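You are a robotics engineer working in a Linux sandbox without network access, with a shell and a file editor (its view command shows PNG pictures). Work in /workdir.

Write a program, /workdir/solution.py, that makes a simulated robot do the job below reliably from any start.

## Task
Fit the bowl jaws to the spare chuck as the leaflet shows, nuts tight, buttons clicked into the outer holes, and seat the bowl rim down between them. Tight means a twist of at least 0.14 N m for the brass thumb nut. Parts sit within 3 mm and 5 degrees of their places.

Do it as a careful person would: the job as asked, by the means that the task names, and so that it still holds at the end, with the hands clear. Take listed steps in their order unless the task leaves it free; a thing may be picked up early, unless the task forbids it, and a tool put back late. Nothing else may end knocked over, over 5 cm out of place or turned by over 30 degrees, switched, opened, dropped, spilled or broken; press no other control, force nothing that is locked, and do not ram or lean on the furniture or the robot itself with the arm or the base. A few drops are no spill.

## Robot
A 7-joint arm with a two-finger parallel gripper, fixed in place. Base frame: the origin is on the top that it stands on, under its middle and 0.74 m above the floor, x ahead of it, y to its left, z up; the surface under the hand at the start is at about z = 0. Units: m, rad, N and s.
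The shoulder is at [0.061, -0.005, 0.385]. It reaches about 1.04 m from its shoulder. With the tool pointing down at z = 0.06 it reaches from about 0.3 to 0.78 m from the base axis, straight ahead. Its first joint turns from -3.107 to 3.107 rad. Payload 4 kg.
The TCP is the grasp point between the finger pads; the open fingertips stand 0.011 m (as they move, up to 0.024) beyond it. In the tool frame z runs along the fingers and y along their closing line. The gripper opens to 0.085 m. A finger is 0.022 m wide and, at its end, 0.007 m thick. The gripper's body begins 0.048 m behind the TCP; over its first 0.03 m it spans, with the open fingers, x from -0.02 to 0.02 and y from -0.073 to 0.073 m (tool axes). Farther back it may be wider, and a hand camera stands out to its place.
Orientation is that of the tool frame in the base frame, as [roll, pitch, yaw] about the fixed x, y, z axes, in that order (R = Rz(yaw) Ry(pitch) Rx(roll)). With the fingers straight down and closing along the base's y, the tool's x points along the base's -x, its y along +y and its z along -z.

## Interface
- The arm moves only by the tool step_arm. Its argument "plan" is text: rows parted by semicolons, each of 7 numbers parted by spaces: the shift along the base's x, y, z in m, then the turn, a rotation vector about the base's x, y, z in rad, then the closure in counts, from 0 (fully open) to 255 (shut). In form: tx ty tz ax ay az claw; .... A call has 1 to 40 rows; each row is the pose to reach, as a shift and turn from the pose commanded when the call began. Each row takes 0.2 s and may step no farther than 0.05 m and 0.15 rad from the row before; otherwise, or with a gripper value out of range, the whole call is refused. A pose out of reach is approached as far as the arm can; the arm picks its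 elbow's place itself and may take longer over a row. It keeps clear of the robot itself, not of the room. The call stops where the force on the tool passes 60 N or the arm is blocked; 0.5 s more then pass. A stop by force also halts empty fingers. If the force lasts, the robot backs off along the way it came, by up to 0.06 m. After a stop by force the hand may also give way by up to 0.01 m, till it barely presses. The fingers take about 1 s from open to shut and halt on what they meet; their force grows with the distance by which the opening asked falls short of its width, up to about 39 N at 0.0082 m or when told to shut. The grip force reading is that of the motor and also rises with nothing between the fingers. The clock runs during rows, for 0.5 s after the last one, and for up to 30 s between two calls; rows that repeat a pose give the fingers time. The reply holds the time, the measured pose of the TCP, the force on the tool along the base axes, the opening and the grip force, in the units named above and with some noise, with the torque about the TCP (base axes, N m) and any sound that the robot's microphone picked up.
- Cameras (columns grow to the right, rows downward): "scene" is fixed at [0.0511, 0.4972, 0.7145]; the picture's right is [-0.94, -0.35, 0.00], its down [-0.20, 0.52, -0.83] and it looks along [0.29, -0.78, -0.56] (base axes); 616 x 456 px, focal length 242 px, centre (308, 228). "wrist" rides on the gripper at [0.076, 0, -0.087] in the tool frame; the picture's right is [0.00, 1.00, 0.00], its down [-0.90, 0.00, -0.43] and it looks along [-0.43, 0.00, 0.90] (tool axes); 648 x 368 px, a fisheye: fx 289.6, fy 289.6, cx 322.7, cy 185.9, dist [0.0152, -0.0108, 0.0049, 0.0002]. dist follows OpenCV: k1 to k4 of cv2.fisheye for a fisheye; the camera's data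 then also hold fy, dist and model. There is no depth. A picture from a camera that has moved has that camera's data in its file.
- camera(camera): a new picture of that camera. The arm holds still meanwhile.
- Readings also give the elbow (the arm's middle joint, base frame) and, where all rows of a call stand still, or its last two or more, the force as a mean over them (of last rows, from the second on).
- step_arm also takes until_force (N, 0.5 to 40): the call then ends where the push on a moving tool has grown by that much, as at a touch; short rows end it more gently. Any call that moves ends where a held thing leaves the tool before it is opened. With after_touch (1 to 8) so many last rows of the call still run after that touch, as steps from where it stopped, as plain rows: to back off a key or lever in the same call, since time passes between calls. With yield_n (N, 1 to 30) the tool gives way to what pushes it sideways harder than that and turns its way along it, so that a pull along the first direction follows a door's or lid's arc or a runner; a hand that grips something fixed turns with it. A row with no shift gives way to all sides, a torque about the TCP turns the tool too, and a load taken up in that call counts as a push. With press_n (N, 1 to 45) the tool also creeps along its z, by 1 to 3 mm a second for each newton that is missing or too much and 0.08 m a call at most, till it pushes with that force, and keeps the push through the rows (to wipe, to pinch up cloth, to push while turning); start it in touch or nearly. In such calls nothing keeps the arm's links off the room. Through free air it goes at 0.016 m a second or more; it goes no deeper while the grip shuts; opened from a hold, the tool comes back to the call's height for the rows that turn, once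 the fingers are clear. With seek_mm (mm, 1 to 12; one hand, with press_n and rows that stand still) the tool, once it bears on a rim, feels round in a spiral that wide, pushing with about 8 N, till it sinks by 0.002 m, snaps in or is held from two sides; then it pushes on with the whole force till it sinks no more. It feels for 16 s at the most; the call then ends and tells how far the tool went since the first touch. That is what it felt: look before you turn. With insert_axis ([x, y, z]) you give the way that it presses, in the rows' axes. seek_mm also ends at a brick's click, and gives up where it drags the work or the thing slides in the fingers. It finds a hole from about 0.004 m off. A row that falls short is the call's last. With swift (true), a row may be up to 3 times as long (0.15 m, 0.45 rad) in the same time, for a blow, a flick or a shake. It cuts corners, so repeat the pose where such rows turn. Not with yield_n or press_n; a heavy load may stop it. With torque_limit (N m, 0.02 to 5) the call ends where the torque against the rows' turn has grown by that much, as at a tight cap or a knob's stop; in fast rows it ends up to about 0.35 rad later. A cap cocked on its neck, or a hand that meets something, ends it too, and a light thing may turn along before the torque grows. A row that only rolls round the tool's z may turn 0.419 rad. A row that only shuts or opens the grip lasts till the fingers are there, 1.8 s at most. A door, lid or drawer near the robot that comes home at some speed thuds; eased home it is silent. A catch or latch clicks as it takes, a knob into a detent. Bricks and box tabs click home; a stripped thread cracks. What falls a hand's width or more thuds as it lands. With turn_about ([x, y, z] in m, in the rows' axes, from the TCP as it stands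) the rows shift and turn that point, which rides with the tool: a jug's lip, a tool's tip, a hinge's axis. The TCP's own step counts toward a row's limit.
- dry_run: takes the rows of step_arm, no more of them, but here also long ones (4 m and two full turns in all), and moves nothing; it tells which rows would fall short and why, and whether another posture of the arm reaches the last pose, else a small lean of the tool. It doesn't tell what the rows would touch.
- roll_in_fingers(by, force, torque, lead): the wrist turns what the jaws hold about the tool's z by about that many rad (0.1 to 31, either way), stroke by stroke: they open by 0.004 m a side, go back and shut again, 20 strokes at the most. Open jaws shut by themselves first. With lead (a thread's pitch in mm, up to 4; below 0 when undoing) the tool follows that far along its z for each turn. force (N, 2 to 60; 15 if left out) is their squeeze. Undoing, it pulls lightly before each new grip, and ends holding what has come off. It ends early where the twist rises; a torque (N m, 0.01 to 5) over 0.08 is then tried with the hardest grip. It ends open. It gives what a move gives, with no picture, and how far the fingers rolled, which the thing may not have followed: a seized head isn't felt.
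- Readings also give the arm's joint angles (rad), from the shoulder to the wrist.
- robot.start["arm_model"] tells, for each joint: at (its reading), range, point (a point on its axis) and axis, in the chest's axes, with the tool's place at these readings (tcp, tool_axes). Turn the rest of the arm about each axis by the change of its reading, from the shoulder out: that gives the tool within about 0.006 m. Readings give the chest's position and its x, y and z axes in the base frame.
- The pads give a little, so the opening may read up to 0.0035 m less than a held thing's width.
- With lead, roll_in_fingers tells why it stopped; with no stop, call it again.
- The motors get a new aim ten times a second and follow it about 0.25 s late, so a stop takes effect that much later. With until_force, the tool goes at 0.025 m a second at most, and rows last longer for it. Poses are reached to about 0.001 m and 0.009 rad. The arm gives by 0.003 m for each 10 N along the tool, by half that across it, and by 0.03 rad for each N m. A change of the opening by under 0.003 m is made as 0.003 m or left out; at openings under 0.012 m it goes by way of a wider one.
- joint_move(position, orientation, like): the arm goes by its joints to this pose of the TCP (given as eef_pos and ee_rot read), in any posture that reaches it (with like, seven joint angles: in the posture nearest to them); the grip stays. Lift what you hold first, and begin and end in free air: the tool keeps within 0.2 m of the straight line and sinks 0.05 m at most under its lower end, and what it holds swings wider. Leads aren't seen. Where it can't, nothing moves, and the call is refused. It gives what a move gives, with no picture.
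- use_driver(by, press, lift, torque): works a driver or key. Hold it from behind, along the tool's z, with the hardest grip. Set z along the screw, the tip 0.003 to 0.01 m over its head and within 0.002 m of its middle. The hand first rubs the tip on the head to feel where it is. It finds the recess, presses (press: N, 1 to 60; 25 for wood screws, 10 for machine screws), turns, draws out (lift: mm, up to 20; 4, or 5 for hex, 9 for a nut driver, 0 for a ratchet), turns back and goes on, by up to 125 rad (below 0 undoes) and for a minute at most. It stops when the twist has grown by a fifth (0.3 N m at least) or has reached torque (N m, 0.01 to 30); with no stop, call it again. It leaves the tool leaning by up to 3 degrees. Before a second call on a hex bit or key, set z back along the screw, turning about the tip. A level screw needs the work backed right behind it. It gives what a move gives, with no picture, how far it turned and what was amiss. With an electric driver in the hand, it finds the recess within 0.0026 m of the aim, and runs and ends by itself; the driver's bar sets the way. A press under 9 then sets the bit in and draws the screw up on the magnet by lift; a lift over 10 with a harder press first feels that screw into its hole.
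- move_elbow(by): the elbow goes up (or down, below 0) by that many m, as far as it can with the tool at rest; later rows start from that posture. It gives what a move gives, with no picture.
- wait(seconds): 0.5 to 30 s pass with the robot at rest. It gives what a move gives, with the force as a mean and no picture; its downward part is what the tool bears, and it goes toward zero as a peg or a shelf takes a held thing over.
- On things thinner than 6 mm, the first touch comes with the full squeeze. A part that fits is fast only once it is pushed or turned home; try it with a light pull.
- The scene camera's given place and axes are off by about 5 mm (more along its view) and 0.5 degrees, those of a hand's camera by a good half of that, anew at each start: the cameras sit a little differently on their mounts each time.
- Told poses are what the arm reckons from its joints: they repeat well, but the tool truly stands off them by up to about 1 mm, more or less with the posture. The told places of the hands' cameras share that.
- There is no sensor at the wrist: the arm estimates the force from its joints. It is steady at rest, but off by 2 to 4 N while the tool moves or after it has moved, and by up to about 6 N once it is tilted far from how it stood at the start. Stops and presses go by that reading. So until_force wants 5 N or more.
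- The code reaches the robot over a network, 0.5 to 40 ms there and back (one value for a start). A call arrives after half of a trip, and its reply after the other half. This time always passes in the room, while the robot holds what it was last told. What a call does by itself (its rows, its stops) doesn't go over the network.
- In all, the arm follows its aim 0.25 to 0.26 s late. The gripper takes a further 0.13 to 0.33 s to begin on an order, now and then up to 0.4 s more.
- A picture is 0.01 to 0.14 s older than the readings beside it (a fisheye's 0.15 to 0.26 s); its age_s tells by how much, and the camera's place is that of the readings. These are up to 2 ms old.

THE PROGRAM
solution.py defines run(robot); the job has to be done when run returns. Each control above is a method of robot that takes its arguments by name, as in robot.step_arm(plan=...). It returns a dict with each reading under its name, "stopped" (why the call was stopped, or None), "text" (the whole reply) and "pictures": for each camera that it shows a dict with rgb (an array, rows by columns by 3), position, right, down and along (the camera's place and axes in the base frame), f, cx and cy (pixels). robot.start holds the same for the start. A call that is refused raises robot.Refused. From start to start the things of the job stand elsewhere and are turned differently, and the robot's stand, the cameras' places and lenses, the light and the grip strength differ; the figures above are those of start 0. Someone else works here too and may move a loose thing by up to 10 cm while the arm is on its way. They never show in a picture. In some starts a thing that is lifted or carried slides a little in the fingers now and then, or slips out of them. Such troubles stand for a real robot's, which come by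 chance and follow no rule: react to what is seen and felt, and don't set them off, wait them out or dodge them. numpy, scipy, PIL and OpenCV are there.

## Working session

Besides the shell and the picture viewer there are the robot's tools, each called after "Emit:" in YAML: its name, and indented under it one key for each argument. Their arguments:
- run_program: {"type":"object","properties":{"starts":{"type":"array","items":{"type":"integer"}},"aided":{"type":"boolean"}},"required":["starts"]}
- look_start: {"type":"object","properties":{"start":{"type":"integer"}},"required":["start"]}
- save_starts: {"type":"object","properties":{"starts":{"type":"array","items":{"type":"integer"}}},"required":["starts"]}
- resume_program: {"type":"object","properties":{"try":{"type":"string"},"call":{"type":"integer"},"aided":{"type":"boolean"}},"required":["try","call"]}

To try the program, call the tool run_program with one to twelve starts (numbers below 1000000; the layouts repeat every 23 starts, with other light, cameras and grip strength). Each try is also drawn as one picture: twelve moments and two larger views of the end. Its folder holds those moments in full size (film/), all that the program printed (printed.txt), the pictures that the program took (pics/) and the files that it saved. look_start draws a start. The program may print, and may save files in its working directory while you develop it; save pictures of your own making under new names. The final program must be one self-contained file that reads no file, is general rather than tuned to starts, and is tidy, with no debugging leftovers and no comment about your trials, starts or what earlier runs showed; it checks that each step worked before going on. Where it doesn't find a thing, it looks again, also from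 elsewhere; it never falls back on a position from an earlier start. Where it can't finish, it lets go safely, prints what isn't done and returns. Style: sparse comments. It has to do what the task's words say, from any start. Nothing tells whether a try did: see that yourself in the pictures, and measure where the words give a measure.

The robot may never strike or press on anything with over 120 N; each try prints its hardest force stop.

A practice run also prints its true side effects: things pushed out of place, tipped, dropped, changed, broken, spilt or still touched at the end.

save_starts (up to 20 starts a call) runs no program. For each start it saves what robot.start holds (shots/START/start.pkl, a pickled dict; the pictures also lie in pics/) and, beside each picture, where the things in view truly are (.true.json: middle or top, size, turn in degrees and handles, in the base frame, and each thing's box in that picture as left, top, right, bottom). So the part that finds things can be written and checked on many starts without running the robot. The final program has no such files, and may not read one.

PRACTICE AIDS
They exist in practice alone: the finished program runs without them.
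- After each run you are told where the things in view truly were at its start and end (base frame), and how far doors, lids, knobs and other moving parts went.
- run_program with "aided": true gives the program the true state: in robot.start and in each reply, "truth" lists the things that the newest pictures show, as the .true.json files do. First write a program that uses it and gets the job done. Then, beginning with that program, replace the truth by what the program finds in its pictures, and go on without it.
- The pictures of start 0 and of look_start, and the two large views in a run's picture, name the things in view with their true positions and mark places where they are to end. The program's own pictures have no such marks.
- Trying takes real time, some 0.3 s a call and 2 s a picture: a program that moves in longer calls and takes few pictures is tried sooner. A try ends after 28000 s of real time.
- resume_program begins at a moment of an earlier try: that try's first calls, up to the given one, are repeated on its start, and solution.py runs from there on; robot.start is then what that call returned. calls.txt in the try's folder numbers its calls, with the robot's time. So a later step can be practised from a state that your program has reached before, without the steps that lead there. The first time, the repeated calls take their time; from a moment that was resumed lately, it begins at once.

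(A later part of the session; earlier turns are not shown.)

```bash
cd /workdir/dev && cat src/f_* src/g_*
```

```text
SHELTER_Z = 0.05


def box(low, high):
    return np.array(list(itertools.product(*zip(low, high))), float)


@functools.lru_cache(maxsize=64)
def hand_points(gap):
    """Spheres (place and radius) that cover the fingers and the hand, in the tool's frame."""
    h, t = gap / 2, tip_length(gap)
    pad = np.array([(0, 0), (3.5, 0), (7, 0), (0, 6), (8.5, 6), (0, 13), (11, 13), (0, 23), (14, 23), (0, 36),
                    (14, 36)]) * MM
    ledge = np.array([(11.7, 5.4), (13.5, 10), (14, 16)]) * MM
    link = np.array([(8, 44), (24, 44), (28, 60)]) * MM
    points = [[x * MM, s * (h + y), t - z, 0] for s in (-1, 1) for x in (-11, -5.5, 0, 5.5, 11) for y, z in pad]
    points += [[x * MM, s * (h + y), t - z, 0] for s in (-1, 1) for x in (-6.5, 0, 6.5) for y, z in ledge]
    points += [[x, s * (h + y), t - z, 0.008] for s in (-1, 1) for x in (-0.013, 0.013) for y, z in link]
    points += [[0, s * y, -0.075, 0.024] for s in (-1, 1) for y in (0.02, 0.05)]
    points += [[0, 0, z, 0.046] for z in (-0.115, -0.16, -0.21, -0.26)] + [[-0.04, 0, -0.1, 0.024]]
    points += [[0.082, 0, -0.098, 0.024]] + [[0.057, y, -0.148, 0.026] for y in (-0.03, 0, 0.03)]
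    return np.array(points)


class Room:
    """What stands on the bench, as convex solids."""

    def __init__(self, kin):
        self.kin = kin
        self.chuck = self.leaflet = None
        self.boards, self.pegs = {}, []
        self.loose, self.fitted = [], []
        self.bumps, self.unproven = [], []
        foot = at_height(kin.shoulder, 0)
        self.stand = [np.array([[0, 0, 1.0, 0]]), solid(foot + box((-0.16, -0.13, 0.05), (0.075, 0.225, 0.1))),
                      solid(foot + turned_hull([(0.055, 0), (0.06, 0.43)]))]
        self.rebuild()

    def rebuild(self):
        boards = self.boards
        self.fixed = self.stand + [solid(pose(box((-x, -y, 0), (x, y, BOARD_Z)))) for (x, y), pose in boards.items()]
        self.fixed += [solid(boards[JAW_BOARD](p + box((-0.003, -0.003, 0), (0.003, 0.003, 0.007)))) for p in self.pegs]
        if self.leaflet:
            self.fixed.append(solid(self.leaflet(np.vstack([SHEET, box((-0.21, 0, 0), (0.21, 0.195, 0.006))]))))
        if self.chuck:
            self.fixed += [solid(self.chuck(turned_hull([(r, low), (r, high)], 24))) for r, low, high in CHUCK_TIERS]
            self.fixed += [solid(self.seat(k)(hole + box((-0.003, -0.003, -PLATE_T), (0.003, 0.003, top))))
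                           for k in range(4) for hole, top in zip(HOLES, (STUD_Z - DECK_Z, 0))]

    def seat(self, k):
        return self.chuck @ Pose(DECK_Z * Z, yawed(k * math.pi / 2))

    def parts(self, kind, fitted=False):
        return [part for part in (self.fitted if fitted else self.loose) if part.kind.upright is kind]

    def unfitted(self, kind):
        return kind.count - len(self.parts(kind, True))

    def missing(self, kind):
        return len(self.parts(kind)) < self.unfitted(kind)

    def drop(self, part):
        self.loose = [other for other in self.loose if other is not part]

    def bumped(self, pose):
        """How often the fingers have met something unforeseen on their way to a grip like this."""
        return sum(apart(pose.p, b.p) < 0.012 and abs(pose.R[:, 1] @ b.R[:, 1]) > 0.93 for b in self.bumps)

    def floor(self, p):
        """The height of the lowest surface at this place."""
        if apart(p, self.chuck.p) < BASE_R:
            return BASE_Z
        on_board = any(np.all(np.abs(pose.inv()(p)[:2]) < half) for half, pose in self.boards.items())
        return BOARD_Z if on_board else 0.0

    def bears(self, p, level):
        if level == DECK_Z:
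            return apart(p, self.chuck.p) < PLATE_OUT and not self.unfitted(PLATE)
        return level == self.floor(p)

    def sheltered(self, p):
        """Tells whether a place is under the rim of the fitted plates, or all but under it."""
        return apart(p, self.chuck.p) < PLATE_OUT + 0.015 and p[2] < SHELTER_Z and not self.unfitted(PLATE)

    def rested(self, view, plate):
        """A plate's pose, made exact where it lies flat."""
        level = PLATE_T + (BOARD_Z if plate(PLATE_MID)[2] > PLATE_T + BOARD_Z / 2 else 0)
        if plate.tilt < 7 * DEG and abs(plate(PLATE_MID)[2] - level) < 0.006:
            fit = Fit([view], plate_shape, laid_flat(view, plate, level), LEVEL, (2, 1.5, 1.5))
            if fit.match > Fit([view], plate_shape, plate, FREE, (1.5,)).match - 0.1:
                return fit.pose
        return plate

    def gaps(self, without=None):
        """A function that tells how far each of some spheres is from everything but one part."""
        solids = self.fixed + [part.solid for part in self.loose + self.fitted if part is not without]
        planes, starts = np.vstack(solids), np.cumsum([0] + [len(s) for s in solids[:-1]])

        def distances(pose, spheres):
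            outside = np.maximum.reduceat(pose(spheres[:, :3]) @ planes[:, :3].T + planes[:, 3], starts, axis=1)
            return outside.min(1) - spheres[:, 3]
        return distances

    def gauge(self, without=None):
        distances = self.gaps(without)
        return lambda pose, spheres: float(distances(pose, spheres).min())

    def forearm(self, q):
        """The tool's pose at these joint angles, and spheres round the forearm in its frame."""
        pose, joints, _ = self.kin.forward(q)
        return pose, np.c_[pose.inv()(np.linspace(joints[3], joints[5], 6)), np.full(6, 0.06)]

    def true_boards(self, view):
        """Follows a board that has been shifted a little."""
        for half, pose in self.boards.items():
            still = Fit([view], board_shape(half), pose, [MM / 3, MM / 3, 0, 0, 0, 0.002], (1.5,))
            moved = Fit([view], board_shape(half), pose, [0.004, 0.004, 0, 0, 0, 0.03], (10, 7, 5, 3, 2, 1.5))
            note('board %.2f %.2f %d' % (still.match, moved.match, moved.count), (moved.pose.p - pose.p)[:2] * 1000)
            if moved.holds(max(still.match + 0.15, 0.55), 50):
                self.boards[half] = moved.pose
                self.rebuild()

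    def assembly_shape(self, eye, plate=deck_shape):
        """The edges of the chuck and of the plates on it, in the chuck's frame."""
        plates = [self.chuck.inv() @ part.pose for part in self.parts(PLATE, True)]
        bare = [k for k in range(4) if all(abs(wrap(heading(p.R[:, 0]) - k * math.pi / 2)) > 0.5 for p in plates)]
        return np.vstack([placed(plate, p, eye) for p in plates] + ([chuck_shape(eye, bare)] if bare else []))

    def knocked(self, view, far):
        """The best fit for a chuck that has been knocked round or aside."""
        shape, guesses = functools.partial(self.assembly_shape, plate=plate_shape), [self.chuck]
        if far:
            guesses += [Pose(self.chuck.p + [x, y, 0], yawed(a * DEG) @ self.chuck.R) for a in range(-44, 45, 8)
                        for x, y in itertools.product((-0.012, 0, 0.012), repeat=2)]
        return max((Fit([view], shape, guess, LEVEL, (12, 8, 5, 3, 2, 1.5)) for guess in guesses),
                   key=lambda fit: fit.match * (fit.count > 100))

    def true_chuck(self, view):
        """Corrects the chuck's place, and that of all on it. Gives the correction."""
        fit = Fit([view], self.assembly_shape, self.chuck, [0.002, 0.002, 0, 0, 0, 0], (4, 2.5, 1.5, 1.5))
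        note('sight %.2f %d' % (fit.match, fit.count), (fit.pose.p - self.chuck.p)[:2] * 1000)
        if fit.count > 100 and fit.match < 0.6:
            moved = self.knocked(view, fit.match < 0.4)
            note('knocked %.2f %d' % (moved.match, moved.count), (moved.pose.p - self.chuck.p)[:2] * 1000, turn_of(moved.pose.R @ self.chuck.R.T)[2] / DEG)
            if moved.holds(fit.match + 0.2, 100):
                fit = moved
        if not fit.holds(0.5, 40):
            return Pose((0, 0, 0))
        change = fit.pose @ self.chuck.inv()
        self.chuck, self.fitted = fit.pose, [Part(part.kind, change @ part.pose) for part in self.fitted]
        self.rebuild()
        return change

    def update(self, view, kind, found):
        """Takes in the parts that a view shows."""
        fitted, near = self.parts(kind, True), min(kind.radius * 1.6, 0.04)
        found = [part for part in found if all(norm(part.middle - other.middle) > 0.008 for other in fitted)]
        old = [part for part in self.parts(kind) if all(apart(part.middle, new.middle) > near for new in found)]
        old.sort(key=lambda part: view.sees(view.project(part.pose(part.kind.hull))).mean())
        self.loose = [part for part in self.loose if part.kind.upright is not kind]
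        self.loose += (found + old)[:kind.count - len(fitted)]


class Grip:
    """A way to hold a part: the tool's pose in the part's frame.

    A square grip serves to fit the part. With any other it is put down again, turned by `tumble` to the lie `after`."""

    def __init__(self, kind, hold, lean, depth, aside=0.0, across=0.0, over=None, back=0.0):
        middle, angle, self.width = hold
        self.opening = self.width + kind.play
        corner = -FINGER / 2 * np.clip(lean / (35 * DEG), -1, 1)
        R = hand_axes(angle, lean)
        anchor = middle - (depth - (FINGER / 2 - abs(corner)) * abs(math.sin(lean))) * Z
        anchor = anchor - math.copysign(back, lean) * toward(angle)
        self.tool = Pose(anchor - R @ [corner + aside, across, tip_length(self.width)], R)
        self.square = kind.upright is kind and not back and (kind is not PLATE or abs(lean) < 23 * DEG)
        self.useful = self.square or over is not None
        self.after, self.tumble = kind, Pose((0, 0, 0))
        if over is not None:
            self.after = kind.upright.lies[kind.upright.lies.index(kind) - 1]
            self.tumble = Pose(self.after.centre, turn(math.pi / 2 * Y) @ yawed(-over)) @ Pose(-kind.centre)
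        if over is not None and kind is OVERTURNED:
            # The plate is stood on a tip, leaning well past upright, and left to sink onto its other face.
            tip = PLATE_CORNERS[0] * math.cos(over) * X - PLATE_T * Z
            self.tumble = (Pose(tip, turn((lean - 125 * DEG) * math.cos(over) * Y)) @ Pose(-tip)
                           @ Pose(kind.centre, turn(math.pi * Y)) @ Pose(-kind.centre))
        self.cost = (2 * abs(lean) + 2.5 * max(-lean, 0) + 150 * (kind.depths[0] - depth) + 300 * abs(aside)
                     + 200 * (abs(across) + back) + (0 if self.useful else 1 if kind is PLATE else 4))


def grips_of(kind):
    leans = np.arange(-30, 41 if kind.upright is kind is not PLATE else 66, 5) * DEG
    grips = [Grip(kind, *choice) for choice in itertools.product(kind.holds, leans, kind.depths)]
    if kind is PLATE:
        grips += [Grip(kind, *choice, across=across * MM) for across in (-2.5, 2.5)
                  for choice in itertools.product(kind.holds, leans[2:11:2], kind.depths[:3])]
    elif kind is OVERTURNED:
        grips += [Grip(kind, hold, lean, kind.depths[0], over=hold[1]) for hold in kind.holds for lean in leans[-3:]]
    else:
        grips += [Grip(kind, hold, 0, kind.depths[0], aside * MM) for hold in kind.holds for aside in (-7, -4, 4, 7)]
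    if kind.upright is NUT:
        # These reach for a nut under the chuck, from any side and with the fingers' ends only.
        for lean, back in itertools.product(np.array([-35, 35, 45, 55, 65]) * DEG, np.arange(1, 12, 2) * MM):
            if back * abs(math.tan(lean)) < 8 * MM:
                grips += [Grip(kind, hold, lean, kind.height - 1.5 * MM, back=back) for hold in NUT.holds]
    for (way, extent), lean in itertools.product(kind.tumbles, np.array([-35, -30, 50, 55, 60, 65]) * DEG):
        hold = ((extent - FINGER * math.cos(lean)) * toward(way), way + (lean < 0) * math.pi, kind.holds[0][2])
        grips += [Grip(kind, hold, lean, depth, over=way) for depth in kind.depths]
    return sorted(grips, key=lambda grip: grip.cost)


GRIPS = {lie: grips_of(lie) for kind in KINDS for lie in kind.lies}
BUMP = 10
UNDERSIDE = np.c_[PLATE_EDGE[::2, :3] - 0.85 * PLATE_T * Z, np.zeros(len(PLATE_EDGE[::2]))]
SURROUNDS = np.vstack([np.c_[r * CIRCLE + z * Z, np.zeros(len(CIRCLE))]
                       for r, z in ((0.04, -0.005), (0.055, -0.005), (0.07, -0.005), (0.04, 0.07), (0.07, 0.07))])
DRAG_SPOTS = np.array([(0, 52, 0), (0, 66, 0), (20, 56, 0), (-20, 56, 0), (0, 32, 0), (36, 56, 0), (-36, 56, 0)]) * MM
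# Where a plate can be pushed round: the place on its rim, the way of the push and the sense of the turn.
PUSHES = [(np.array([s * x, y, 0]), unit([s * dx, dy, 0]), s * sense) for s in (-1, 1)
          for x, y, dx, dy, sense in ((0.044, 0.046, -1, 1, 1), (0.044, 0.063, -0.57, -0.82, -1))]


def cheapest(options):
    """What goes with the least cost among (cost, choice) pairs, or None."""
    return min(options, key=lambda option: option[0], default=(0, None))[1]


class Planner:
    """Chooses poses and paths that the arm can reach and that touch nothing."""

    def __init__(self, arm, room):
        self.arm, self.room, self.kin = arm, room, arm.kin

    def effort(self, pose, spheres, clearance, margin):
        """What it costs to go to a pose; None where it is out of reach or too tight."""
        if not self.kin.in_span(pose):
            return None
        room = clearance(pose, spheres)
        q = self.kin.posture(pose) if room > margin else None
        if q is None or clearance(*self.room.forearm(q)) < 0:
            return None
        return (0.05 * np.abs(q - self.arm.q).max() + 100 * max(2.5 * MM - room, 0)
                + max(abs(q[6]) - 2.4, 0) + abs(q[2]))

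    def way_out(self, part, tool):
        """The direction from which the fingers come to a part."""
        if self.room.sheltered(part.middle):
            return -tool.R[:, 2]
        return part.pose.R[:, 2] if part.pose.tilt < 45 * DEG else Z

    def approachable(self, pose, way, spheres, clearance, margin):
        steps = [pose.shifted(way * d) for d in (0.008, 0.018, 0.035)]
        return (all(self.kin.in_span(p) and clearance(p, spheres) > margin for p in steps)
                and self.kin.posture(steps[-1]) is not None)

    def grip(self, part, margin=0.6 * MM, like=None, without=None):
        """The cost of the best grip for a loose part, and that grip. `like` is a tool pose to keep near."""
        clearance, best = self.room.gauge(without or part), (math.inf, None)
        for grip in GRIPS[part.kind]:
            if grip.cost > best[0]:
                break
            pose = part.pose @ grip.tool
            cost = grip.cost + (2 * norm(turn_of(pose.R @ like.R.T)) if like and grip.square else 0)
            cost += BUMP * self.room.bumped(pose)
            if cost > best[0] or not self.kin.in_span(pose):
                continue
            wide = hand_points(grip.opening)
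            effort = self.effort(pose, np.vstack([wide, hand_points(grip.width)]), clearance, margin)
            if effort is None or cost + effort > best[0]:
                continue
            if part.kind is PLATE and grip.square and self.seating(PLATE, grip, grip.tool.inv(), part) is None:
                effort += 1.0
            if cost + effort < best[0] and self.approachable(pose, self.way_out(part, pose), wide, clearance, margin):
                best = (cost + effort, grip)
        return best

    def push(self, plate):
        """A push with shut fingers that turns a plate's length along the arm's reach: start, stroke and way out."""
        out, normal, options = toward(self.kin.azimuth(plate.middle)), plate.pose.R[:, 2], []
        skew, far = heading(out) - heading(plate.pose.R[:, 0]), apart(plate.middle, self.kin.shoulder)
        beside, clear_of_all, spheres = self.room.gauge(plate), self.room.gauge(), hand_points(0.0)
        for (point, way, sense), side, lean in itertools.product(PUSHES, range(0, 360, 15), range(-20, 61, 10)):
            R, way = hand_axes(side * DEG, lean * DEG), plate.pose.R @ way
            overhang = -R[:, 2] @ way + 0.25 * abs(R[:, 1] @ way)
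            if overhang > 0.6 or (far < 0.25 and way @ out < -0.3):
                continue
            tips = spheres[spheres[:, 3] == 0, :3] @ R.T
            lowest = np.min(tips @ normal)
            tips = tips[tips @ normal < lowest + 7 * MM]
            front = tips[tips @ way > np.max(tips @ way) - 2 * MM].mean(0)
            start = Pose(plate.pose(point) - front + normal * (front @ normal - lowest - 7 * MM) - 8 * MM * way, R)
            angle = (sense * skew) % math.pi
            stroke = way * (8 * MM + np.clip(angle / DEG, 12, 30) * MM)
            cost = self.effort(start, spheres, clear_of_all, MM)
            on_the_way = (self.effort(start.shifted(s * stroke), spheres, beside, MM) for s in (0.5, 1))
            if cost is None or None in on_the_way:
                continue
            cost += angle + 1.5 * max(overhang, 0) + 0.5 * abs(lean * DEG) + 0.3 * (way @ out) * np.sign(far - 0.5)
            ways = (self.way_out(plate, start), Z, -R[:, 2])
            options += [(cost + n, (start, stroke, up)) for n, up in enumerate(ways)
                        if self.approachable(start, up, spheres, clear_of_all, MM)]
        return cheapest(options)

    def strokes(self, plate, vain):
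        """Shifts that take a plate to where it can be gripped, or to where there is more room; the best first."""
        room, gaps, options = self.room, self.room.gaps(plate), []
        before, lie = np.minimum(gaps(plate.pose, UNDERSIDE), MM), yawed(heading(plate.pose.R[:, 0]))
        for way in map(toward, np.arange(0, 360, 15) * DEG):
            jam = 0
            for n in range(1, 21):
                stroke = n * 5 * MM * way
                jam = max(jam, np.max(before - gaps(plate.pose.shifted(stroke), UNDERSIDE)))
                if jam > 7 * MM:
                    break
                levels = {room.floor(plate.middle + stroke + 0.015 * d) for d in (X, -X, Y, -Y)}
                spot = at_height(plate.middle + stroke, min(levels) + PLATE_T)
                if n not in (4, 8, 14, 20) or len(levels) > 1 or spot[2] > plate.middle[2] + 0.012:
                    continue
                there = Part(PLATE, Pose(spot, lie) @ Pose(-PLATE_MID))
                outside = np.maximum(np.abs(room.boards[JAW_BOARD].inv()(spot)[:2] + [0.2, 0]) - [0.34, 0.14], 0)
                cost = (0.1 * n + 400 * jam + 8 * np.mean(gaps(Pose(spot), SURROUNDS) < 0) + 30 * outside.sum()
                        + 30 * max(plate.middle[2] - spot[2] - 0.02, 0) + 3 * sum(unit(v) @ way > 0.8 for v in vain))
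                options.append((cost, spot - plate.middle, there))
        ranked = []
        for cost, stroke, there in sorted(options, key=lambda option: option[0])[:40]:
            effort, grip = self.grip(there, 3 * MM, without=plate)
            clear = grip and grip.useful and gaps(there.pose, UNDERSIDE).min() > -2 * MM
            ranked.append((cost + (min(effort, 4) if clear else 5), stroke))
        return [stroke for _, stroke in sorted(ranked, key=lambda option: option[0])]

    def drag(self, plate, vain):
        """A stroke with shut fingers on a plate's top, and where it starts. `vain` are strokes that did not help."""
        clearance, spheres = self.room.gauge(plate), hand_points(0.0)
        starts = []
        for spot, side, lean in itertools.product(DRAG_SPOTS, range(0, 360, 30), (0, 15, 30, 45)):
            R = hand_axes(side * DEG, lean * DEG)
            tips = spheres[spheres[:, 3] == 0, :3] @ R.T
            depth = tips @ plate.pose.R[:, 2]
            start = Pose(plate.pose(spot) - tips[depth < depth.min() + MM].mean(0), R)
            cost = self.effort(start, spheres, clearance, MM)
            if cost is not None and self.approachable(start, Z, spheres, clearance, MM):
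                starts.append((cost + 1.5 * lean * DEG + 30 * apart(spot, DRAG_SPOTS[0]), start))
        starts.sort(key=lambda option: option[0])
        for stroke in self.strokes(plate, vain) if starts else ():
            for _, start in starts:
                level, sunk = at_height(stroke, 0), min(stroke[2], 0) * Z
                way = (start.shifted(s * level + t * sunk) for s in np.linspace(1, 0, 16) for t in (0, s))
                if (all(clearance(pose, spheres) > 0 for pose in way)
                        and self.effort(start.shifted(level + sunk), spheres, clearance, 0) is not None):
                    return start, level
        return None

    def seats(self, kind):
        """The places that are still free for this kind."""
        room = self.room
        if kind is PLATE:
            seats = [room.seat(k) for k in range(4)]
        elif kind is NUT:
            seats = [Pose(room.seat(k)(HOLES[0] + NUT_H * Z)) for k in range(4)]
        elif kind is BUTTON:
            plates = room.parts(PLATE, True)
            plates = [plate for plate in plates if near_any(plate.middle, room.unproven, 0.01)] or plates
            seats = [Pose(plate.pose(hole + BUTTON_H * Z)) for plate in plates for hole in HOLES[4:]]
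        else:
            seats = [Pose(room.chuck((DECK_Z + BOWL_H) * Z))]
        taken = room.parts(kind, True)
        return [seat for seat in seats if all(apart(seat(kind.middle), part.middle) > 0.01 for part in taken)]

    def seating(self, kind, grip, held, without=None):
        """The free seat that is best reached with a part held so."""
        clearance, spheres, options = self.room.gauge(without), hand_points(grip.opening), []
        for seat, angle in itertools.product(self.seats(kind), [0] if kind is PLATE else range(0, 360, 15)):
            place = seat @ Pose((0, 0, 0), yawed(angle * DEG))
            pose = place @ held.inv()
            cost = self.effort(pose, spheres, clearance, 0.3 * MM)
            if cost is not None and self.kin.posture(pose.shifted(0.05 * Z)) is not None:
                options.append((cost + 0.3 * abs(wrap(heading(pose.R[:, 0]) - self.kin.azimuth(pose.p))), place))
        return cheapest(options)

    def parking(self, grip, held):
        """A free place on a board from which the held part can be taken further: the part there and the tool's pose."""
        kind, options = grip.after, []
        for half, board in self.room.boards.items():
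            xs, ys = (np.arange(kind.radius + 0.005 - h, h - kind.radius - 0.005, 0.02) for h in half)
            for x, y, angle in itertools.product(xs, ys, range(0, 360, 20)):
                spot = board([x, y, BOARD_Z + kind.heights[-1]])
                place = Pose(spot, yawed(angle * DEG)) @ Pose(-kind.middle)
                pose = place @ grip.tumble @ held.inv()
                cost = (norm(pose.p - self.arm.pose.p) + 0.05 * norm(turn_of(pose.R @ self.arm.pose.R.T))
                        + 2 * max(abs(apart(spot, self.kin.shoulder) - 0.48) - 0.15, 0))
                options.append((cost, place, pose))
        clearance, spheres = self.room.gauge(), hand_points(grip.opening)
        body = np.array([(a + b) / 2 for a, b in itertools.combinations_with_replacement(kind.hull, 2)])
        body = np.c_[body[:, :2], np.tile([0.0125 - kind.heights[-1], 0.012], (len(body), 1))]
        for _, place, pose in sorted(options, key=lambda option: option[0]):
            if (clearance(place, body) > 0 and self.effort(pose.shifted(6 * MM * Z), spheres, clearance, 0) is not None
                    and self.approachable(pose, Z, spheres, clearance, 0)):
                again = self.grip(Part(kind, place))[1]
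                if again and again.useful:
                    return Part(kind, place), pose
        return None

    def vantage(self, point, distance):
        """A pose from which the camera looks down on a point."""
        clearance, spheres, options = self.room.gauge(), hand_points(FULL_GAP), []
        spot = self.arm.mount(unit([0, -0.12, 1]) * distance)
        end = spot + 0.05 * unit(self.arm.mount.p - spot)
        sight = np.c_[np.linspace(self.arm.mount.p, end, 10), np.full(10, 0.03)]
        least, weight = (-0.8, 150) if self.room.sheltered(point) else (0, 30)
        for side, lean in itertools.product(np.arange(-4, 4) * math.pi / 4, np.arange(least, 1.3, 0.16)):
            R = hand_axes(self.kin.azimuth(point) + side, lean)
            pose = Pose(point - R @ spot, R)
            cost = self.effort(pose, spheres, clearance, 0.02)
            if cost is not None:
                hidden = max(-clearance(pose, sight), 0)
                options.append((cost + abs(lean - 0.32) + 0.03 * abs(side) + weight * hidden, pose))
        return cheapest(options)

    def spanned(self, pose):
        """This pose, drawn in or out till the arm spans it."""
        out = toward(self.kin.azimuth(pose.p)) * (-1 if self.kin.span(pose) > 0.5 else 1)
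        poses = (pose.shifted(d * out) for d in np.arange(0, 0.25, 0.005))
        return next((p for p in poses if self.kin.in_span(p)), pose)

    def raised(self, pose, z):
        return pose if pose.p[2] >= z else self.spanned(Pose(at_height(pose.p, z), pose.R))

    def waypoint(self, goal):
        """A high and easy pose on the way to a goal."""
        side = self.kin.azimuth((self.arm.pose.p + goal.p) / 2)
        return Pose(at_height(self.kin.shoulder, 0.28) + 0.45 * toward(side), hand_axes(side))

    def route(self, goal, spheres):
        """The stops of the lowest clear way to a goal, by the joints."""
        clearance, best = self.room.gauge(), (-math.inf, None)
        start = self.arm.pose
        need = min(0.015, clearance(start, spheres) - MM, clearance(goal, spheres) - MM)
        for z in (0, 0.1, 0.13, 0.16, 0.19, 0.23, 0.28, 0.34):
            stops = [self.raised(p, z) for p in (start, goal) if p.p[2] < z] + [goal]
            postures = [self.arm.q] + [self.kin.posture(p) for p in stops]
            if any(q is None for q in postures):
                continue
            least = math.inf
            for a, b in zip(postures, postures[1:]):
                for q in np.linspace(a, b, 2 + int(np.abs(b - a).max() / 0.025))[1:]:
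                    pose, forearm = self.room.forearm(q)
                    least = min(least, clearance(pose, np.vstack([spheres, forearm])))
                    if least < min(need, best[0]):
                        break
            if least >= need:
                return stops
            best = max(best, (least, stops), key=lambda option: option[0])
        return best[1] if best[0] > 0.002 else None
```

```bash
cd /workdir/dev && cat src/h_*
```

```text
class Hand:
    """Moves about the room, looks, and picks parts up and puts them down."""

    def __init__(self, robot):
        self.arm = Arm(robot)
        self.room = Room(self.arm.kin)
        self.planner = Planner(self.arm, self.room)
        self.kind = self.grip = self.held = None
        self.last_seen = self.undropped = self.source = None
        self.tried, self.nudged = [], []

    def spheres(self):
        hand = hand_points(round(self.arm.gap, 3))
        if self.held is None:
            return hand
        return np.vstack([hand, np.c_[self.held(self.kind.hull), np.zeros(len(self.kind.hull))]])

    def check(self):
        """Raises a setback if the last move lost the part or was stopped."""
        self.check_grip()
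        if self.arm.stopped:
            raise Setback('a move was stopped (%s)' % self.arm.stopped)

    def check_grip(self):
        if self.held is None:
            return
        self.last_seen = (self.arm.pose @ self.held)(self.kind.middle)
        if 'left the tool' in (self.arm.stopped or '') or self.arm.gap < 0.7 * self.grip.width:
            self.held = None
            if self.kind is PLATE and self.undropped is None:
                self.undropped = [part.middle for part in self.room.parts(PLATE)]
            raise Setback('the %s slipped out of the fingers' % self.kind.name)

    def follow(self, goal):
        stops = self.planner.route(goal, self.spheres())
        for stop in stops or ():
            if not self.arm.swing(stop):
                return False
            self.check()
        return stops is not None

    def reach(self, goal):
        return self.follow(goal) or (self.follow(self.planner.waypoint(goal)) and self.follow(goal))

    def travel(self, goal):
        if not self.reach(goal):
            raise Setback('there is no clear way')

    def move(self, goal, step=0.01, exact=False):
        self.arm.move(goal, step=step, rest=2)
        self.check()
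        if exact:
            self.arm.settle(goal)
            self.check()

    def rise(self, d, step=0.01):
        self.move(self.planner.spanned(self.arm.aim.shifted(d)), step)

    def touch(self, d, step, force=6):
        """Moves till something is felt, and tells whether it was."""
        free = self.arm.shift(d, step=step, until_force=force, rest=0)
        self.check_grip()
        return not free

    def look(self):
        self.arm.pause()
        self.check_grip()
        return self.arm.look()

    def view_of(self, point, distance):
        """A view of a point from about this far, or None."""
        for farther in (0, 0.04, 0.09):
            pose = self.planner.vantage(point, distance + farther)
            if pose and self.reach(pose):
                return self.look()
        return None

    def scan(self, view, centre, half, kinds=KINDS):
        """Notes the parts that a view shows near a place."""
        if self.room.leaflet:
            view.blank(self.room.leaflet(SHEET))
        found = []
        for kind in kinds:
            parts = find_parts(view, self.room, kind, centre, half)
            self.room.update(view, kind, parts)
            found += [part for part in parts if part in self.room.loose]
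        return found

    def sight(self, view, *others):
        """Trues the chuck by what a view shows of it beside the parts that hide it. Gives the correction."""
        view = copy.copy(view)
        view.clear = view.clear.copy()
        if self.held is not None:
            view.blank((view.tool @ self.held)(self.kind.hull))
        for part in self.room.fitted + list(others):
            if part.kind.upright is not PLATE:
                view.blank(part.pose(part.kind.hull[part.kind.hull[:, 2] > -part.kind.height - MM]))
        return self.room.true_chuck(view)

    def search(self, kinds, spots):
        """Looks at one (place, distance) after the other, till no part of these kinds is missing."""
        for spot, distance in spots:
            if not any(map(self.room.missing, kinds)):
                break
            if self.arm.claw:
                self.arm.grip(FULL_GAP)
            view = self.view_of(spot, distance)
            if view:
                self.room.true_boards(view)
                if apart(spot, self.room.chuck.p) < 0.15 and not self.room.sheltered(spot):
                    self.sight(view)
                self.scan(view, spot, distance * 0.9, kinds)
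            note('search', [len(self.room.parts(k)) for k in kinds])

    def circle(self, centre, radius, n, z=SHELTER_Z):
        out = self.arm.kin.azimuth(centre)
        return [(at_height(centre, z) + radius * toward(out + k * 2 * math.pi / n), 0.21) for k in range(n)]

    def about(self, centre):
        return [(at_height(centre, SHELTER_Z), 0.27)] + self.circle(centre, 0.14, 4)

    def in_line(self, part, grip):
        """Tells whether a part can be watched on the way down to this grip."""
        return grip is not None and grip.square and not self.room.sheltered(part.middle)

    def locate(self, part, grip):
        """Looks at a part from two places close by, and gives it anew."""
        views, kind = [], part.kind.upright
        tool = (part.pose @ grip.tool).shifted(-part.middle) if self.in_line(part, grip) else None
        for height in (0.075, 0.03):
            if tool:
                pose = self.planner.spanned(tool.shifted(part.middle + height * self.planner.way_out(part, tool)))
                self.move(pose, step=0.015) if views else self.travel(pose)
                view = self.look()
            else:
                view = self.view_of(part.middle, 0.14 + height * 1.2)
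            found = self.scan(view, part.middle, 0.13) if view else []
            near = [p for p in found if p.kind.upright is kind and apart(p.middle, part.middle) < 0.015]
            if not near:
                self.room.drop(part)
                self.last_seen = part.middle
                raise Setback('a %s is not where it was' % kind.name)
            views.append(view)
            part = near[0]
        better = part
        if kind is not PLATE:
            better = identify(views, self.room, kind.lies, part.centre)[0] or part
            note('located', kind.name, kind.lies.index(better.kind), better.middle)
        elif part.pose.tilt > 0:
            better = Part(part.kind, Fit(views, kind.shape, part.pose, FREE, (3, 2, 1.5, 1.5)).pose)
            note('located', kind.name, better.middle, better.pose.tilt / DEG, heading(better.pose.R[:, 0]) / DEG)
        self.room.drop(part)
        self.room.loose.append(better)
        return better

    def choose(self, kind):
        """The loose part to take next and a likely grip: any on or by the chuck first, troublesome ones last."""
        options = []
        for part in self.room.parts(kind):
            cost, grip = self.planner.grip(part, -3 * MM)
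            cost = min(cost, 8) - 10 * (apart(part.middle, self.room.chuck.p) < 0.135)
            options.append((cost + 3 * sum(apart(p, part.middle) < 0.01 for p in self.tried), (part, grip)))
        return cheapest(options)

    def pick(self, kind):
        """Takes up a part. A plate that the fingers cannot get at is nudged instead."""
        part, grip = self.choose(kind)
        self.tried.append(part.middle)
        self.arm.grip(max(grip.opening, 0.055) if grip else FULL_GAP)
        part = self.locate(part, grip)
        cost, grip = self.planner.grip(part, like=self.arm.pose)
        if kind is PLATE and cost > 2 * BUMP and self.nudge(part):
            return
        if grip is None:
            raise Setback('no grip on a %s is clear' % kind.name)
        note('grip', grip.width, math.acos(-grip.tool.R[2, 2]) / DEG * np.sign(grip.tool.R[2, 0]), grip.cost, grip.useful)
        pose = part.pose @ grip.tool
        way = self.planner.way_out(part, pose)
        if norm(turn_of(pose.R @ self.arm.pose.R.T)) > 0.3 or not self.in_line(part, grip):
            self.arm.grip(grip.opening)
            self.travel(pose.shifted(0.035 * way))
        self.arm.grip(grip.opening)
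        self.move(pose.shifted(0.022 * way), exact=True)
        self.touch(-0.022 * way, 0.004, 8)
        if norm(self.arm.pose.p - pose.p) > (2 if self.arm.stopped else 3) * MM:
            self.room.bumps.append(pose)
            raise Setback('the fingers met something beside a %s' % kind.name)
        self.arm.settle(pose)
        held = self.arm.pose.inv() @ part.pose
        self.arm.grip(0)
        self.room.drop(part)
        self.last_seen = self.source = part.middle
        if abs(self.arm.gap - grip.width) > 0.004:
            raise Setback('the fingers did not take the %s' % kind.name)
        self.kind, self.grip, self.held = part.kind, grip, held
        if grip.square:
            held.p[1] -= held(kind.middle)[1]
        self.rise(0.012 * way, 0.004)
        self.rise(0.04 * way if self.room.sheltered(part.middle) else 0.025 * Z)

    def nudge(self, plate):
        """Drags a plate that is hemmed in, pushes one that is out of reach, and tries other ways if it stays."""
        vain = [stroke for middle, stroke in self.nudged if apart(middle, plate.middle) < 4 * MM]
        ways = [(self.drag, self.planner.drag(plate, vain)), (self.push, self.planner.push(plate))]
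        hemmed = self.planner.grip(plate, -math.inf)[1] is not None
        if len(vain) % 4 == 3 if hemmed else len(vain) % 2 == 0:
            ways.reverse()
        act, plan = next((way for way in ways if way[1]), (None, None))
        if plan is None:
            return False
        self.nudged.append((plate.middle, plan[1]))
        self.arm.grip(0)
        act(*plan)
        self.room.drop(plate)
        self.room.bumps, self.last_seen = [], plate.middle
        return True

    def push(self, start, stroke, way):
        note('push', stroke * 1000, start.R[:, 2])
        self.travel(start.shifted(0.035 * way))
        if not self.touch(-0.035 * way, 0.004, 8):
            self.touch(stroke, 0.004, 15)
            self.arm.shift(-4 * MM * unit(stroke), step=0.004)
        self.rise(0.035 * way)

    def drag(self, start, stroke):
        arm = self.arm
        note('drag', stroke * 1000, start.R[:, 2])
        self.travel(start.shifted(0.03 * Z))
        if self.touch(-0.036 * Z, 0.003):
            arm.send([arm.aim] * 4 + arm.path([arm.aim.shifted(stroke)], 0.003), press_n=12, insert_axis=[0, 0, -1])
        arm.shift(0.015 * Z, step=0.005)
        self.rise(0.025 * Z)

    def feel(self, view):
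        """Measures how the part sits in the fingers, where it may have slid."""
        kind, pose, axes = self.kind, view.tool @ self.held, view.tool.R
        loose = [0.008, 0.004, 0.008, 0.1, 0.15, 0.1] if kind is PLATE else [0, 0.001, 0.004, 0, 0, 0]
        fit = Fit([view], kind.shape, pose, loose, (6, 4, 2.5, 1.5, 1.5) if kind is PLATE else (1.5, 1.5), axes)
        for slide in (0, 4, -4, 8, -8):
            other = Fit([view], kind.shape, pose.shifted(slide * MM * axes[:, 2]), loose, axes=axes)
            if other.match > fit.match + 0.15 and other.count > 0.7 * fit.count:
                fit = other
        seen = view.tool.inv() @ fit.pose
        note('feel %.2f %d' % (fit.match, fit.count), (seen(kind.middle) - self.held(kind.middle)) * 1000, turn_of(seen.R @ self.held.R.T) / DEG, self.arm.gap)
        if fit.match < 0.35:
            raise Setback('the %s does not sit square in the fingers' % kind.name)
        if kind is PLATE or abs(seen.p[2] - self.held.p[2]) > 1.2 * MM:
            self.held = seen

    def release(self, lift=0.03):
        self.held = None
        self.arm.grip(self.grip.opening)
        self.rise(lift * Z, 0.008)

    def park(self):
        """Puts the held part down on a free place."""
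        parking = self.planner.parking(self.grip, self.held)
        if parking is None:
            raise Setback('there is no free place for the %s' % self.kind.name)
        part, pose = parking
        note('park', part.middle, pose.R[:, 2])
        self.travel(pose.shifted(0.035 * Z))
        self.move(pose.shifted(0.014 * Z), exact=True)
        self.touch(-0.02 * Z, 0.002, 5)
        note('parked', (self.arm.pose.p - pose.p) * 1000, self.arm.force)
        self.room.loose.append(part)
        self.last_seen = None
        if self.kind is OVERTURNED and part.kind is PLATE:
            self.held = None
            self.arm.grip(FULL_GAP)
            self.rise(-0.05 * pose.R[:, 2], 0.005)
        self.release()

    def let_go(self):
        """Lowers whatever is in the fingers till it rests, and leaves it."""
        arm = self.arm
        if arm.claw == 255 and arm.gap > 0.004:
            arm.shift(-arm.aim.p[2] * Z, step=0.004, until_force=6, rest=0)
        self.held = None
        arm.grip(max(arm.gap + 0.01, 0.03) if arm.claw == 255 else arm.gap)
        arm.move(self.planner.spanned(arm.aim.shifted(0.04 * Z)), step=0.01)
```

```bash
cd /workdir/dev && cat src/i_*
```

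```text
# Heading, lean, height, and offsets back and aside of the views by which the camera is trued.
CALIBRATION_VIEWS = ((0, 0.3, 0.34, 0.03, 0), (0, 0, 0.22, 0.03, 0), (-1.8, 0, 0.155, 0.04, 0),
                     (-0.7, 0, 0.15, 0.03, 0.06), (0.7, 0, 0.15, 0.04, -0.06), (1.8, 0, 0.155, 0.03, 0))


class Job(Hand):
    """The steps of the leaflet."""

    offers = overturned = fruitless = 0

    def find_work(self):
        """Finds the chuck, trues the camera on it, and maps the bench."""
        arm, room, planner = self.arm, self.room, self.planner
        chuck = find_chuck(self.look())
        self.move(planner.spanned(Pose(at_height(arm.aim.p, 0.35), arm.aim.R)), step=0.03)
        ahead = arm.kin.azimuth(arm.pose.p)
        for side, lean in ((1.6, 0), (0, 0), (-1.6, 0), (0, 0.45), (1.6, 0.45), (-1.6, 0.45)):
            if chuck is None:
                self.travel(planner.spanned(Pose(arm.aim.p, hand_axes(ahead + side, lean))))
                chuck = find_chuck(self.look())
        if chuck is None:
            raise Setback('the chuck is not to be seen')
        ahead, views = arm.kin.azimuth(chuck.p), []
        for side, lean, height, back, aside in CALIBRATION_VIEWS:
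            place = at_height(chuck.p, height) + yawed(ahead + side) @ [-back, aside, 0]
            self.travel(planner.spanned(Pose(place, hand_axes(ahead + side, lean))))
            views.append(self.look())
            if len(views) < 3:
                chuck = find_chuck(views[-1]) or chuck
        fit = Fit(views[1:], chuck_shape, chuck, [0.01, 0.01, 0, 0, 0, 0.1], (10, 8, 6, 4, 2.5, 1.5, 1.5),
                  mount=arm.mount)
        note('cal', fit.match, fit.pose.p)
        if fit.match < 0.7:
            raise Setback('the chuck is not seen clearly')
        arm.mount, room.chuck = fit.mount, fit.pose
        views[0].eye = views[0].tool @ arm.mount
        self.find_boards(views)
        return True

    def find_boards(self, views):
        room = self.room
        patches = wooden_patches(views, room.chuck.p, 0.38, BUTTON_BOARD, 3)
        if not patches:
            raise Setback('the boards are not to be seen')
        leaflet = find_leaflet(views, room.chuck, heading(patches[0].p - room.chuck.p))
        room.leaflet = leaflet.pose if leaflet and leaflet.holds(0.35, 60) else None
        room.rebuild()
        for patch in patches:
            view = self.view_of(patch.p, 0.36) if len(room.boards) < 2 else None
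            board = view and fit_board([view], patch.p, room.chuck)
            if board:
                room.boards.setdefault(*board)
                room.rebuild()
                self.scan(view, patch.p, 0.25)
        if len(room.boards) < 2:
            raise Setback('a board is not to be seen')
        board = room.boards[JAW_BOARD]
        self.search((PLATE, NUT), self.about(board.p))
        front = np.sign(sum(board.inv()(nut.middle)[1] for nut in room.parts(NUT)))
        room.pegs = [(x, 0.1 * front, BOARD_Z) for x in (-0.09, -0.03, 0.03, 0.09)]
        room.rebuild()
        note('found', [len(room.parts(k)) for k in KINDS], room.leaflet is not None)

    def offer(self, seat, hover):
        """Brings the held part exactly over a seat, and gives the seat as it is then seen."""
        self.travel((seat @ self.held.inv()).shifted((hover + 0.022) * Z))
        for _ in range(4):
            view = self.look()
            self.feel(view)
            seat = self.sight(view) @ seat
            goal = (seat @ self.held.inv()).shifted(hover * Z)
            note('offer', (goal.p - view.tool.p) * 1000)
            self.move(goal, exact=True)
            if norm(goal.p - view.tool.p) < 1.5 * MM:
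                break
        return seat

    def above(self, seat):
        """How far the held part stands above its seat."""
        return ((self.arm.pose @ self.held)(self.kind.middle) - seat(self.kind.middle))[2]

    def lower(self, seat, within, step):
        """Lowers the held part onto its seat; where it stands higher than it should, feels round for the hole."""
        arm = self.arm
        self.touch(-(self.above(seat) + 0.002) * Z, step)
        note('lower', self.above(seat) * 1000, arm.force)
        before = arm.pose
        if self.above(seat) > within:
            arm.send([arm.aim] * 3, press_n=9, seek_mm=3, insert_axis=[0, 0, -1])
            self.check_grip()
            note('seek', self.above(seat) * 1000, (arm.pose.p - before.p) * 1000, turn_of(arm.pose.R @ before.R.T) / DEG)
        astray = apart(arm.pose.p, before.p) > 3.5 * MM or norm(turn_of(arm.pose.R @ before.R.T)) > 2 * DEG
        if astray or self.above(seat) > within:
            raise Setback('the %s does not go onto its seat' % self.kind.name)

    def inspect(self, kind, seat):
        """Looks at a round part in its seat. Gives the seat, and the part's height over it and its tilt."""
        foot = kind.height * Z
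        shape = functools.partial(placed, kind.shape, Pose(foot))
        side, tilt = {NUT: (0.0001, 0), BUTTON: (0.0001, 0.1), BOWL: (0.002, 0.03)}[kind]
        for distance in (None, 0.18, 0.24):
            view = self.view_of(seat.p, distance + kind.radius) if distance else self.look()
            if view is None:
                continue
            seat = self.sight(view, Part(kind, seat)) @ seat
            fits = [Fit([view], shape, Pose(seat.p - foot + h * Z), [side, side, 0.004, tilt, tilt, 0])
                    for h in (0, 0.003, 0.006)]
            fit = max(fits, key=lambda f: f.match)
            note('inspect', kind.name, '%.2f %d' % (fit.match, fit.count), (fit.pose(foot) - seat.p) * 1000, fit.pose.tilt / DEG)
            if fit.holds(0.4, 40):
                return seat, fit.pose(foot)[2] - seat.p[2], fit.pose.tilt
        raise Setback('the %s is not on its seat' % kind.name)

    def fit_plate(self, seat):
        seat = self.offer(seat, 0.027)
        self.lower(seat, 2 * MM, 0.002)
        self.release()
        view = self.look()
        seat = self.sight(view) @ seat
        flat, free = (Fit([view], plate_shape, seat, loose) for loose in (LEVEL, FREE))
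        note('confirm %.2f %.2f %d' % (flat.match, free.match, flat.count), (flat.pose(PLATE_MID) - seat(PLATE_MID)) * 1000, free.pose.tilt / DEG)
        if flat.match < max(0.45, free.match - 0.15) or norm(flat.pose(PLATE_MID) - seat(PLATE_MID)) > 2.5 * MM:
            self.room.loose.append(Part(PLATE, free.pose))
            raise Setback('a jaw plate is not flat on its slide')
        return Fit([view], deck_shape, seat, [0.0006, 0.0006, 0, 0, 0, 0.02], (2, 1.5)).pose

    def survey_nut(self, seat):
        """Looks at a nut on its stud from straight above. Gives its seat and its height over it."""
        self.travel(Pose(seat.p + (tip_length(2 * NUT_R) + 0.017) * Z, hand_axes(self.arm.kin.azimuth(seat.p))))
        return self.inspect(NUT, seat)[:2]

    def straddle(self, top):
        """Puts the open fingers round a nut's head."""
        place = Pose(top + (tip_length(2 * NUT_R) - 0.008) * Z, hand_axes(self.arm.kin.azimuth(top)))
        if apart(self.arm.pose.p, place.p) > 3 * MM:
            self.travel(place.shifted(0.025 * Z))
        self.move(place, step=0.005, exact=True)
        return place

    def fit_nut(self, seat):
        arm, tight = self.arm, False
        seat = self.offer(seat, 0.017)
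        self.lower(seat, 8.5 * MM, 0.0012)
        self.release(0.02)
        for _ in range(8):
            seat, height = self.survey_nut(seat)
            if height > 9.5 * MM:
                raise Setback('a thumb nut is not on its stud')
            if tight and height < 1.5 * MM:
                return seat
            place = self.straddle(seat.p)
            tight = arm.screw(31, 0.17)
            note('roll', tight)
            if tight:
                self.move(Pose(place.p, arm.pose.R), exact=True)
                arm.screw(2, 0.3)
                note('roll', arm.stopped)
            self.rise(0.025 * Z, 0.008)
        raise Failed('a thumb nut does not come tight')

    def undo_nut(self, seat):
        """Unscrews a nut, and ends holding it."""
        arm, grip = self.arm, GRIPS[NUT][0]
        arm.grip(grip.opening)
        for _ in range(6):
            seat, height = self.survey_nut(seat)
            place = self.straddle(seat.p + height * Z)
            arm.screw(-31, 0.6)
            note('undo', height * 1000, arm.gap, arm.stopped)
            off = arm.gap < grip.width + 2.5 * MM
            if off:
                arm.claw = 255
                self.room.fitted = [part for part in self.room.fitted if norm(part.middle - seat.p) > 5 * MM]
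                self.kind, self.grip, self.held = NUT, grip, place.inv() @ seat.shifted(height * Z)
            self.rise(0.025 * Z, 0.004)
            if off:
                return
        raise Failed('a thumb nut does not come off')

    def press(self, rest, force, floor):
        """Pushes straight down till a click, a force or a height, and eases off."""
        arm, clicks, since_click = self.arm, self.arm.clicks, 0
        for _ in range(40):
            load = arm.force - rest
            since_click += arm.clicks > clicks
            if since_click > 2 or load[2] > force or arm.pose.p[2] < floor:
                break
            arm.shift(0.15 * MM * load * [1, 1, 0] - 1.5 * MM * Z, rest=2)
            self.check_grip()
        note('pushed', (arm.pose.p[2] - floor) * 1000, since_click, load)
        arm.move(Pose(arm.pose.p, arm.aim.R), step=0.004)

    def fit_button(self, seat):
        arm = self.arm
        seat = self.offer(seat, 0.014)
        rest, R, arm.clicks = arm.force, hand_axes(heading(arm.pose.R[:, 0])), 0
        self.lower(seat, 8.6 * MM, 0.001)
        self.press(rest, 38, arm.pose.p[2] - self.above(seat) - 2.5 * MM)
        self.release(0.02)
        for attempt in range(4):
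            seat, height, tilt = self.inspect(BUTTON, seat)
            if arm.clicks and height < 1.5 * MM and tilt < (2.5 + attempt) * DEG:
                self.room.unproven = [p for p in self.room.unproven if apart(p, seat.p) > 0.04]
                return seat
            over = Pose(seat.p + tip_length(0) * Z, R)
            self.travel(over.shifted((height + 0.012) * Z))
            arm.grip(0)
            self.move(over.shifted((height + 0.006) * Z), exact=True)
            rest = arm.force
            self.touch(-0.01 * Z, 0.001)
            self.press(rest, 25 if arm.clicks else 50, over.p[2] - 3 * MM)
            proud = arm.pose.p[2] - over.p[2]
            self.move(over.shifted(0.014 * Z), step=0.005)
            arm.grip(0.03)
            if not arm.clicks:
                self.reject(seat, proud)
        raise Setback('a button does not go home')

    def reject(self, seat, proud):
        """Marks a button that has not clicked to be taken out. If it sits loose, the plate is upside down."""
        room = self.room
        note('reject', proud * 1000)
        room.loose.append(Part(BUTTON, seat.shifted(max(proud, 0) * Z)))
        plate = min(room.parts(PLATE, True), key=lambda part: apart(part.middle, seat.p))
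        if proud > 1.5 * MM or near_any(plate.middle, [button.middle for button in room.parts(BUTTON, True)], 0.04):
            raise Setback('a button has not clicked in')
        self.overturned += 1
        if self.overturned > 4:
            raise Failed('the buttons do not click into a jaw plate')
        room.fitted[room.fitted.index(plate)] = Part(OVERTURNED, plate.pose)
        raise Setback('a jaw plate is upside down')

    def fit_bowl(self, seat):
        seat = self.offer(seat, 0.024)
        self.lower(seat, 2.5 * MM, 0.0015)
        self.release(0.05)
        seat, height, tilt = self.inspect(BOWL, seat)
        if height > 3 * MM or tilt > 3 * DEG:
            raise Setback('the bowl is not seated')
        return seat

    def account(self, kind, home):
        """Looks for the parts of a kind that have gone astray; far and wide if none is left."""
        room = self.room
        if self.last_seen is not None:
            self.search([kind], self.about(self.last_seen))
        self.last_seen = None
        if not room.parts(kind):
            self.search([kind], self.about(room.boards[home].p) + self.about(room.chuck.p))
        if not room.parts(kind):
            self.search([kind], self.circle(room.chuck.p, 0.055, 6, 0.028) + self.circle(room.chuck.p, 0.33, 8))
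        if not room.parts(kind):
            self.fruitless += 1
            raise (Setback if self.fruitless < 3 else Failed)('a %s is not to be found' % kind.name)

    def free(self, plate):
        """Takes a step toward clearing a fitted plate of all that is on it, and tells whether it is now free."""
        room = self.room
        nuts = [nut for nut in room.parts(NUT, True) if apart(nut.middle, plate.middle) < 0.02]
        if self.held is not None:
            self.park()
        elif any(apart(button.middle, plate.middle) < 0.04 for button in room.parts(BUTTON)):
            self.pick(BUTTON)
        elif nuts:
            self.undo_nut(nuts[0].pose)
        else:
            room.fitted.remove(plate)
            room.loose.append(plate)
            self.undropped = []
        return plate in room.loose

    def advance(self):
        """Brings the next part nearer to its seat, and tells whether it is now fitted."""
        room = self.room
        wrong = [part for part in room.fitted if part.kind is OVERTURNED]
        if wrong:
            return self.free(wrong[0])
        kind, home, fit = next(step for step in (
            (PLATE, JAW_BOARD, self.fit_plate), (NUT, JAW_BOARD, self.fit_nut), (BUTTON, BUTTON_BOARD, self.fit_button),
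            (BOWL, BUTTON_BOARD, self.fit_bowl)) if room.unfitted(step[0]))
        if self.held is None:
            self.account(kind, home)
            self.pick(kind)
            self.offers = 0
        if self.held is None:
            return False
        self.offers += 1
        ready = self.grip.square and not room.sheltered(self.source) and self.offers < 3
        seat = ready and self.planner.seating(kind, self.grip, self.held)
        if seat:
            part = Part(kind, fit(seat))
            room.fitted.append(part)
            if kind is PLATE and self.undropped is not None and not near_any(self.source, self.undropped, 0.01):
                room.unproven.append(part.middle)
            self.tried, self.last_seen = [], None
        elif self.offers < 5:
            self.park()
        else:
            self.let_go()
        return bool(seat)

    def persist(self, tries, step):
        """Repeats a step till it tells that it is done, and gets clear after each setback."""
        trouble = 'a part could not be brought to its seat'
        for _ in range(tries):
            try:
                if step():
                    return
            except Setback as why:
                trouble = str(why)
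                print('Trying again: %s.' % trouble)
                self.arm.pause()
                if self.held is None:
                    self.let_go()
                else:
                    self.arm.move(self.planner.spanned(self.arm.aim.shifted(0.03 * Z)), step=0.005)
        raise Failed(trouble)

    def do(self):
        self.persist(3, self.find_work)
        while any(map(self.room.unfitted, KINDS)):
            self.persist(24, self.advance)

    def withdraw(self):
        """Leaves the hand empty and clear of the work."""
        if self.held is not None:
            with contextlib.suppress(Setback):
                self.park()
        self.let_go()
        self.arm.move(self.planner.raised(self.arm.aim, 0.28))


def run(robot):
    job = Job(robot)
    try:
        job.do()
        print('The jaws are fitted and the bowl is seated.')
    except (Failed, robot.Refused) as why:
        left = [(job.room.unfitted(kind), kind.name) for kind in KINDS]
        print('Stopped: %s. Not fitted: %s.' % (why, ', '.join('%d x %s' % item for item in left if item[0])))
    job.withdraw()
```

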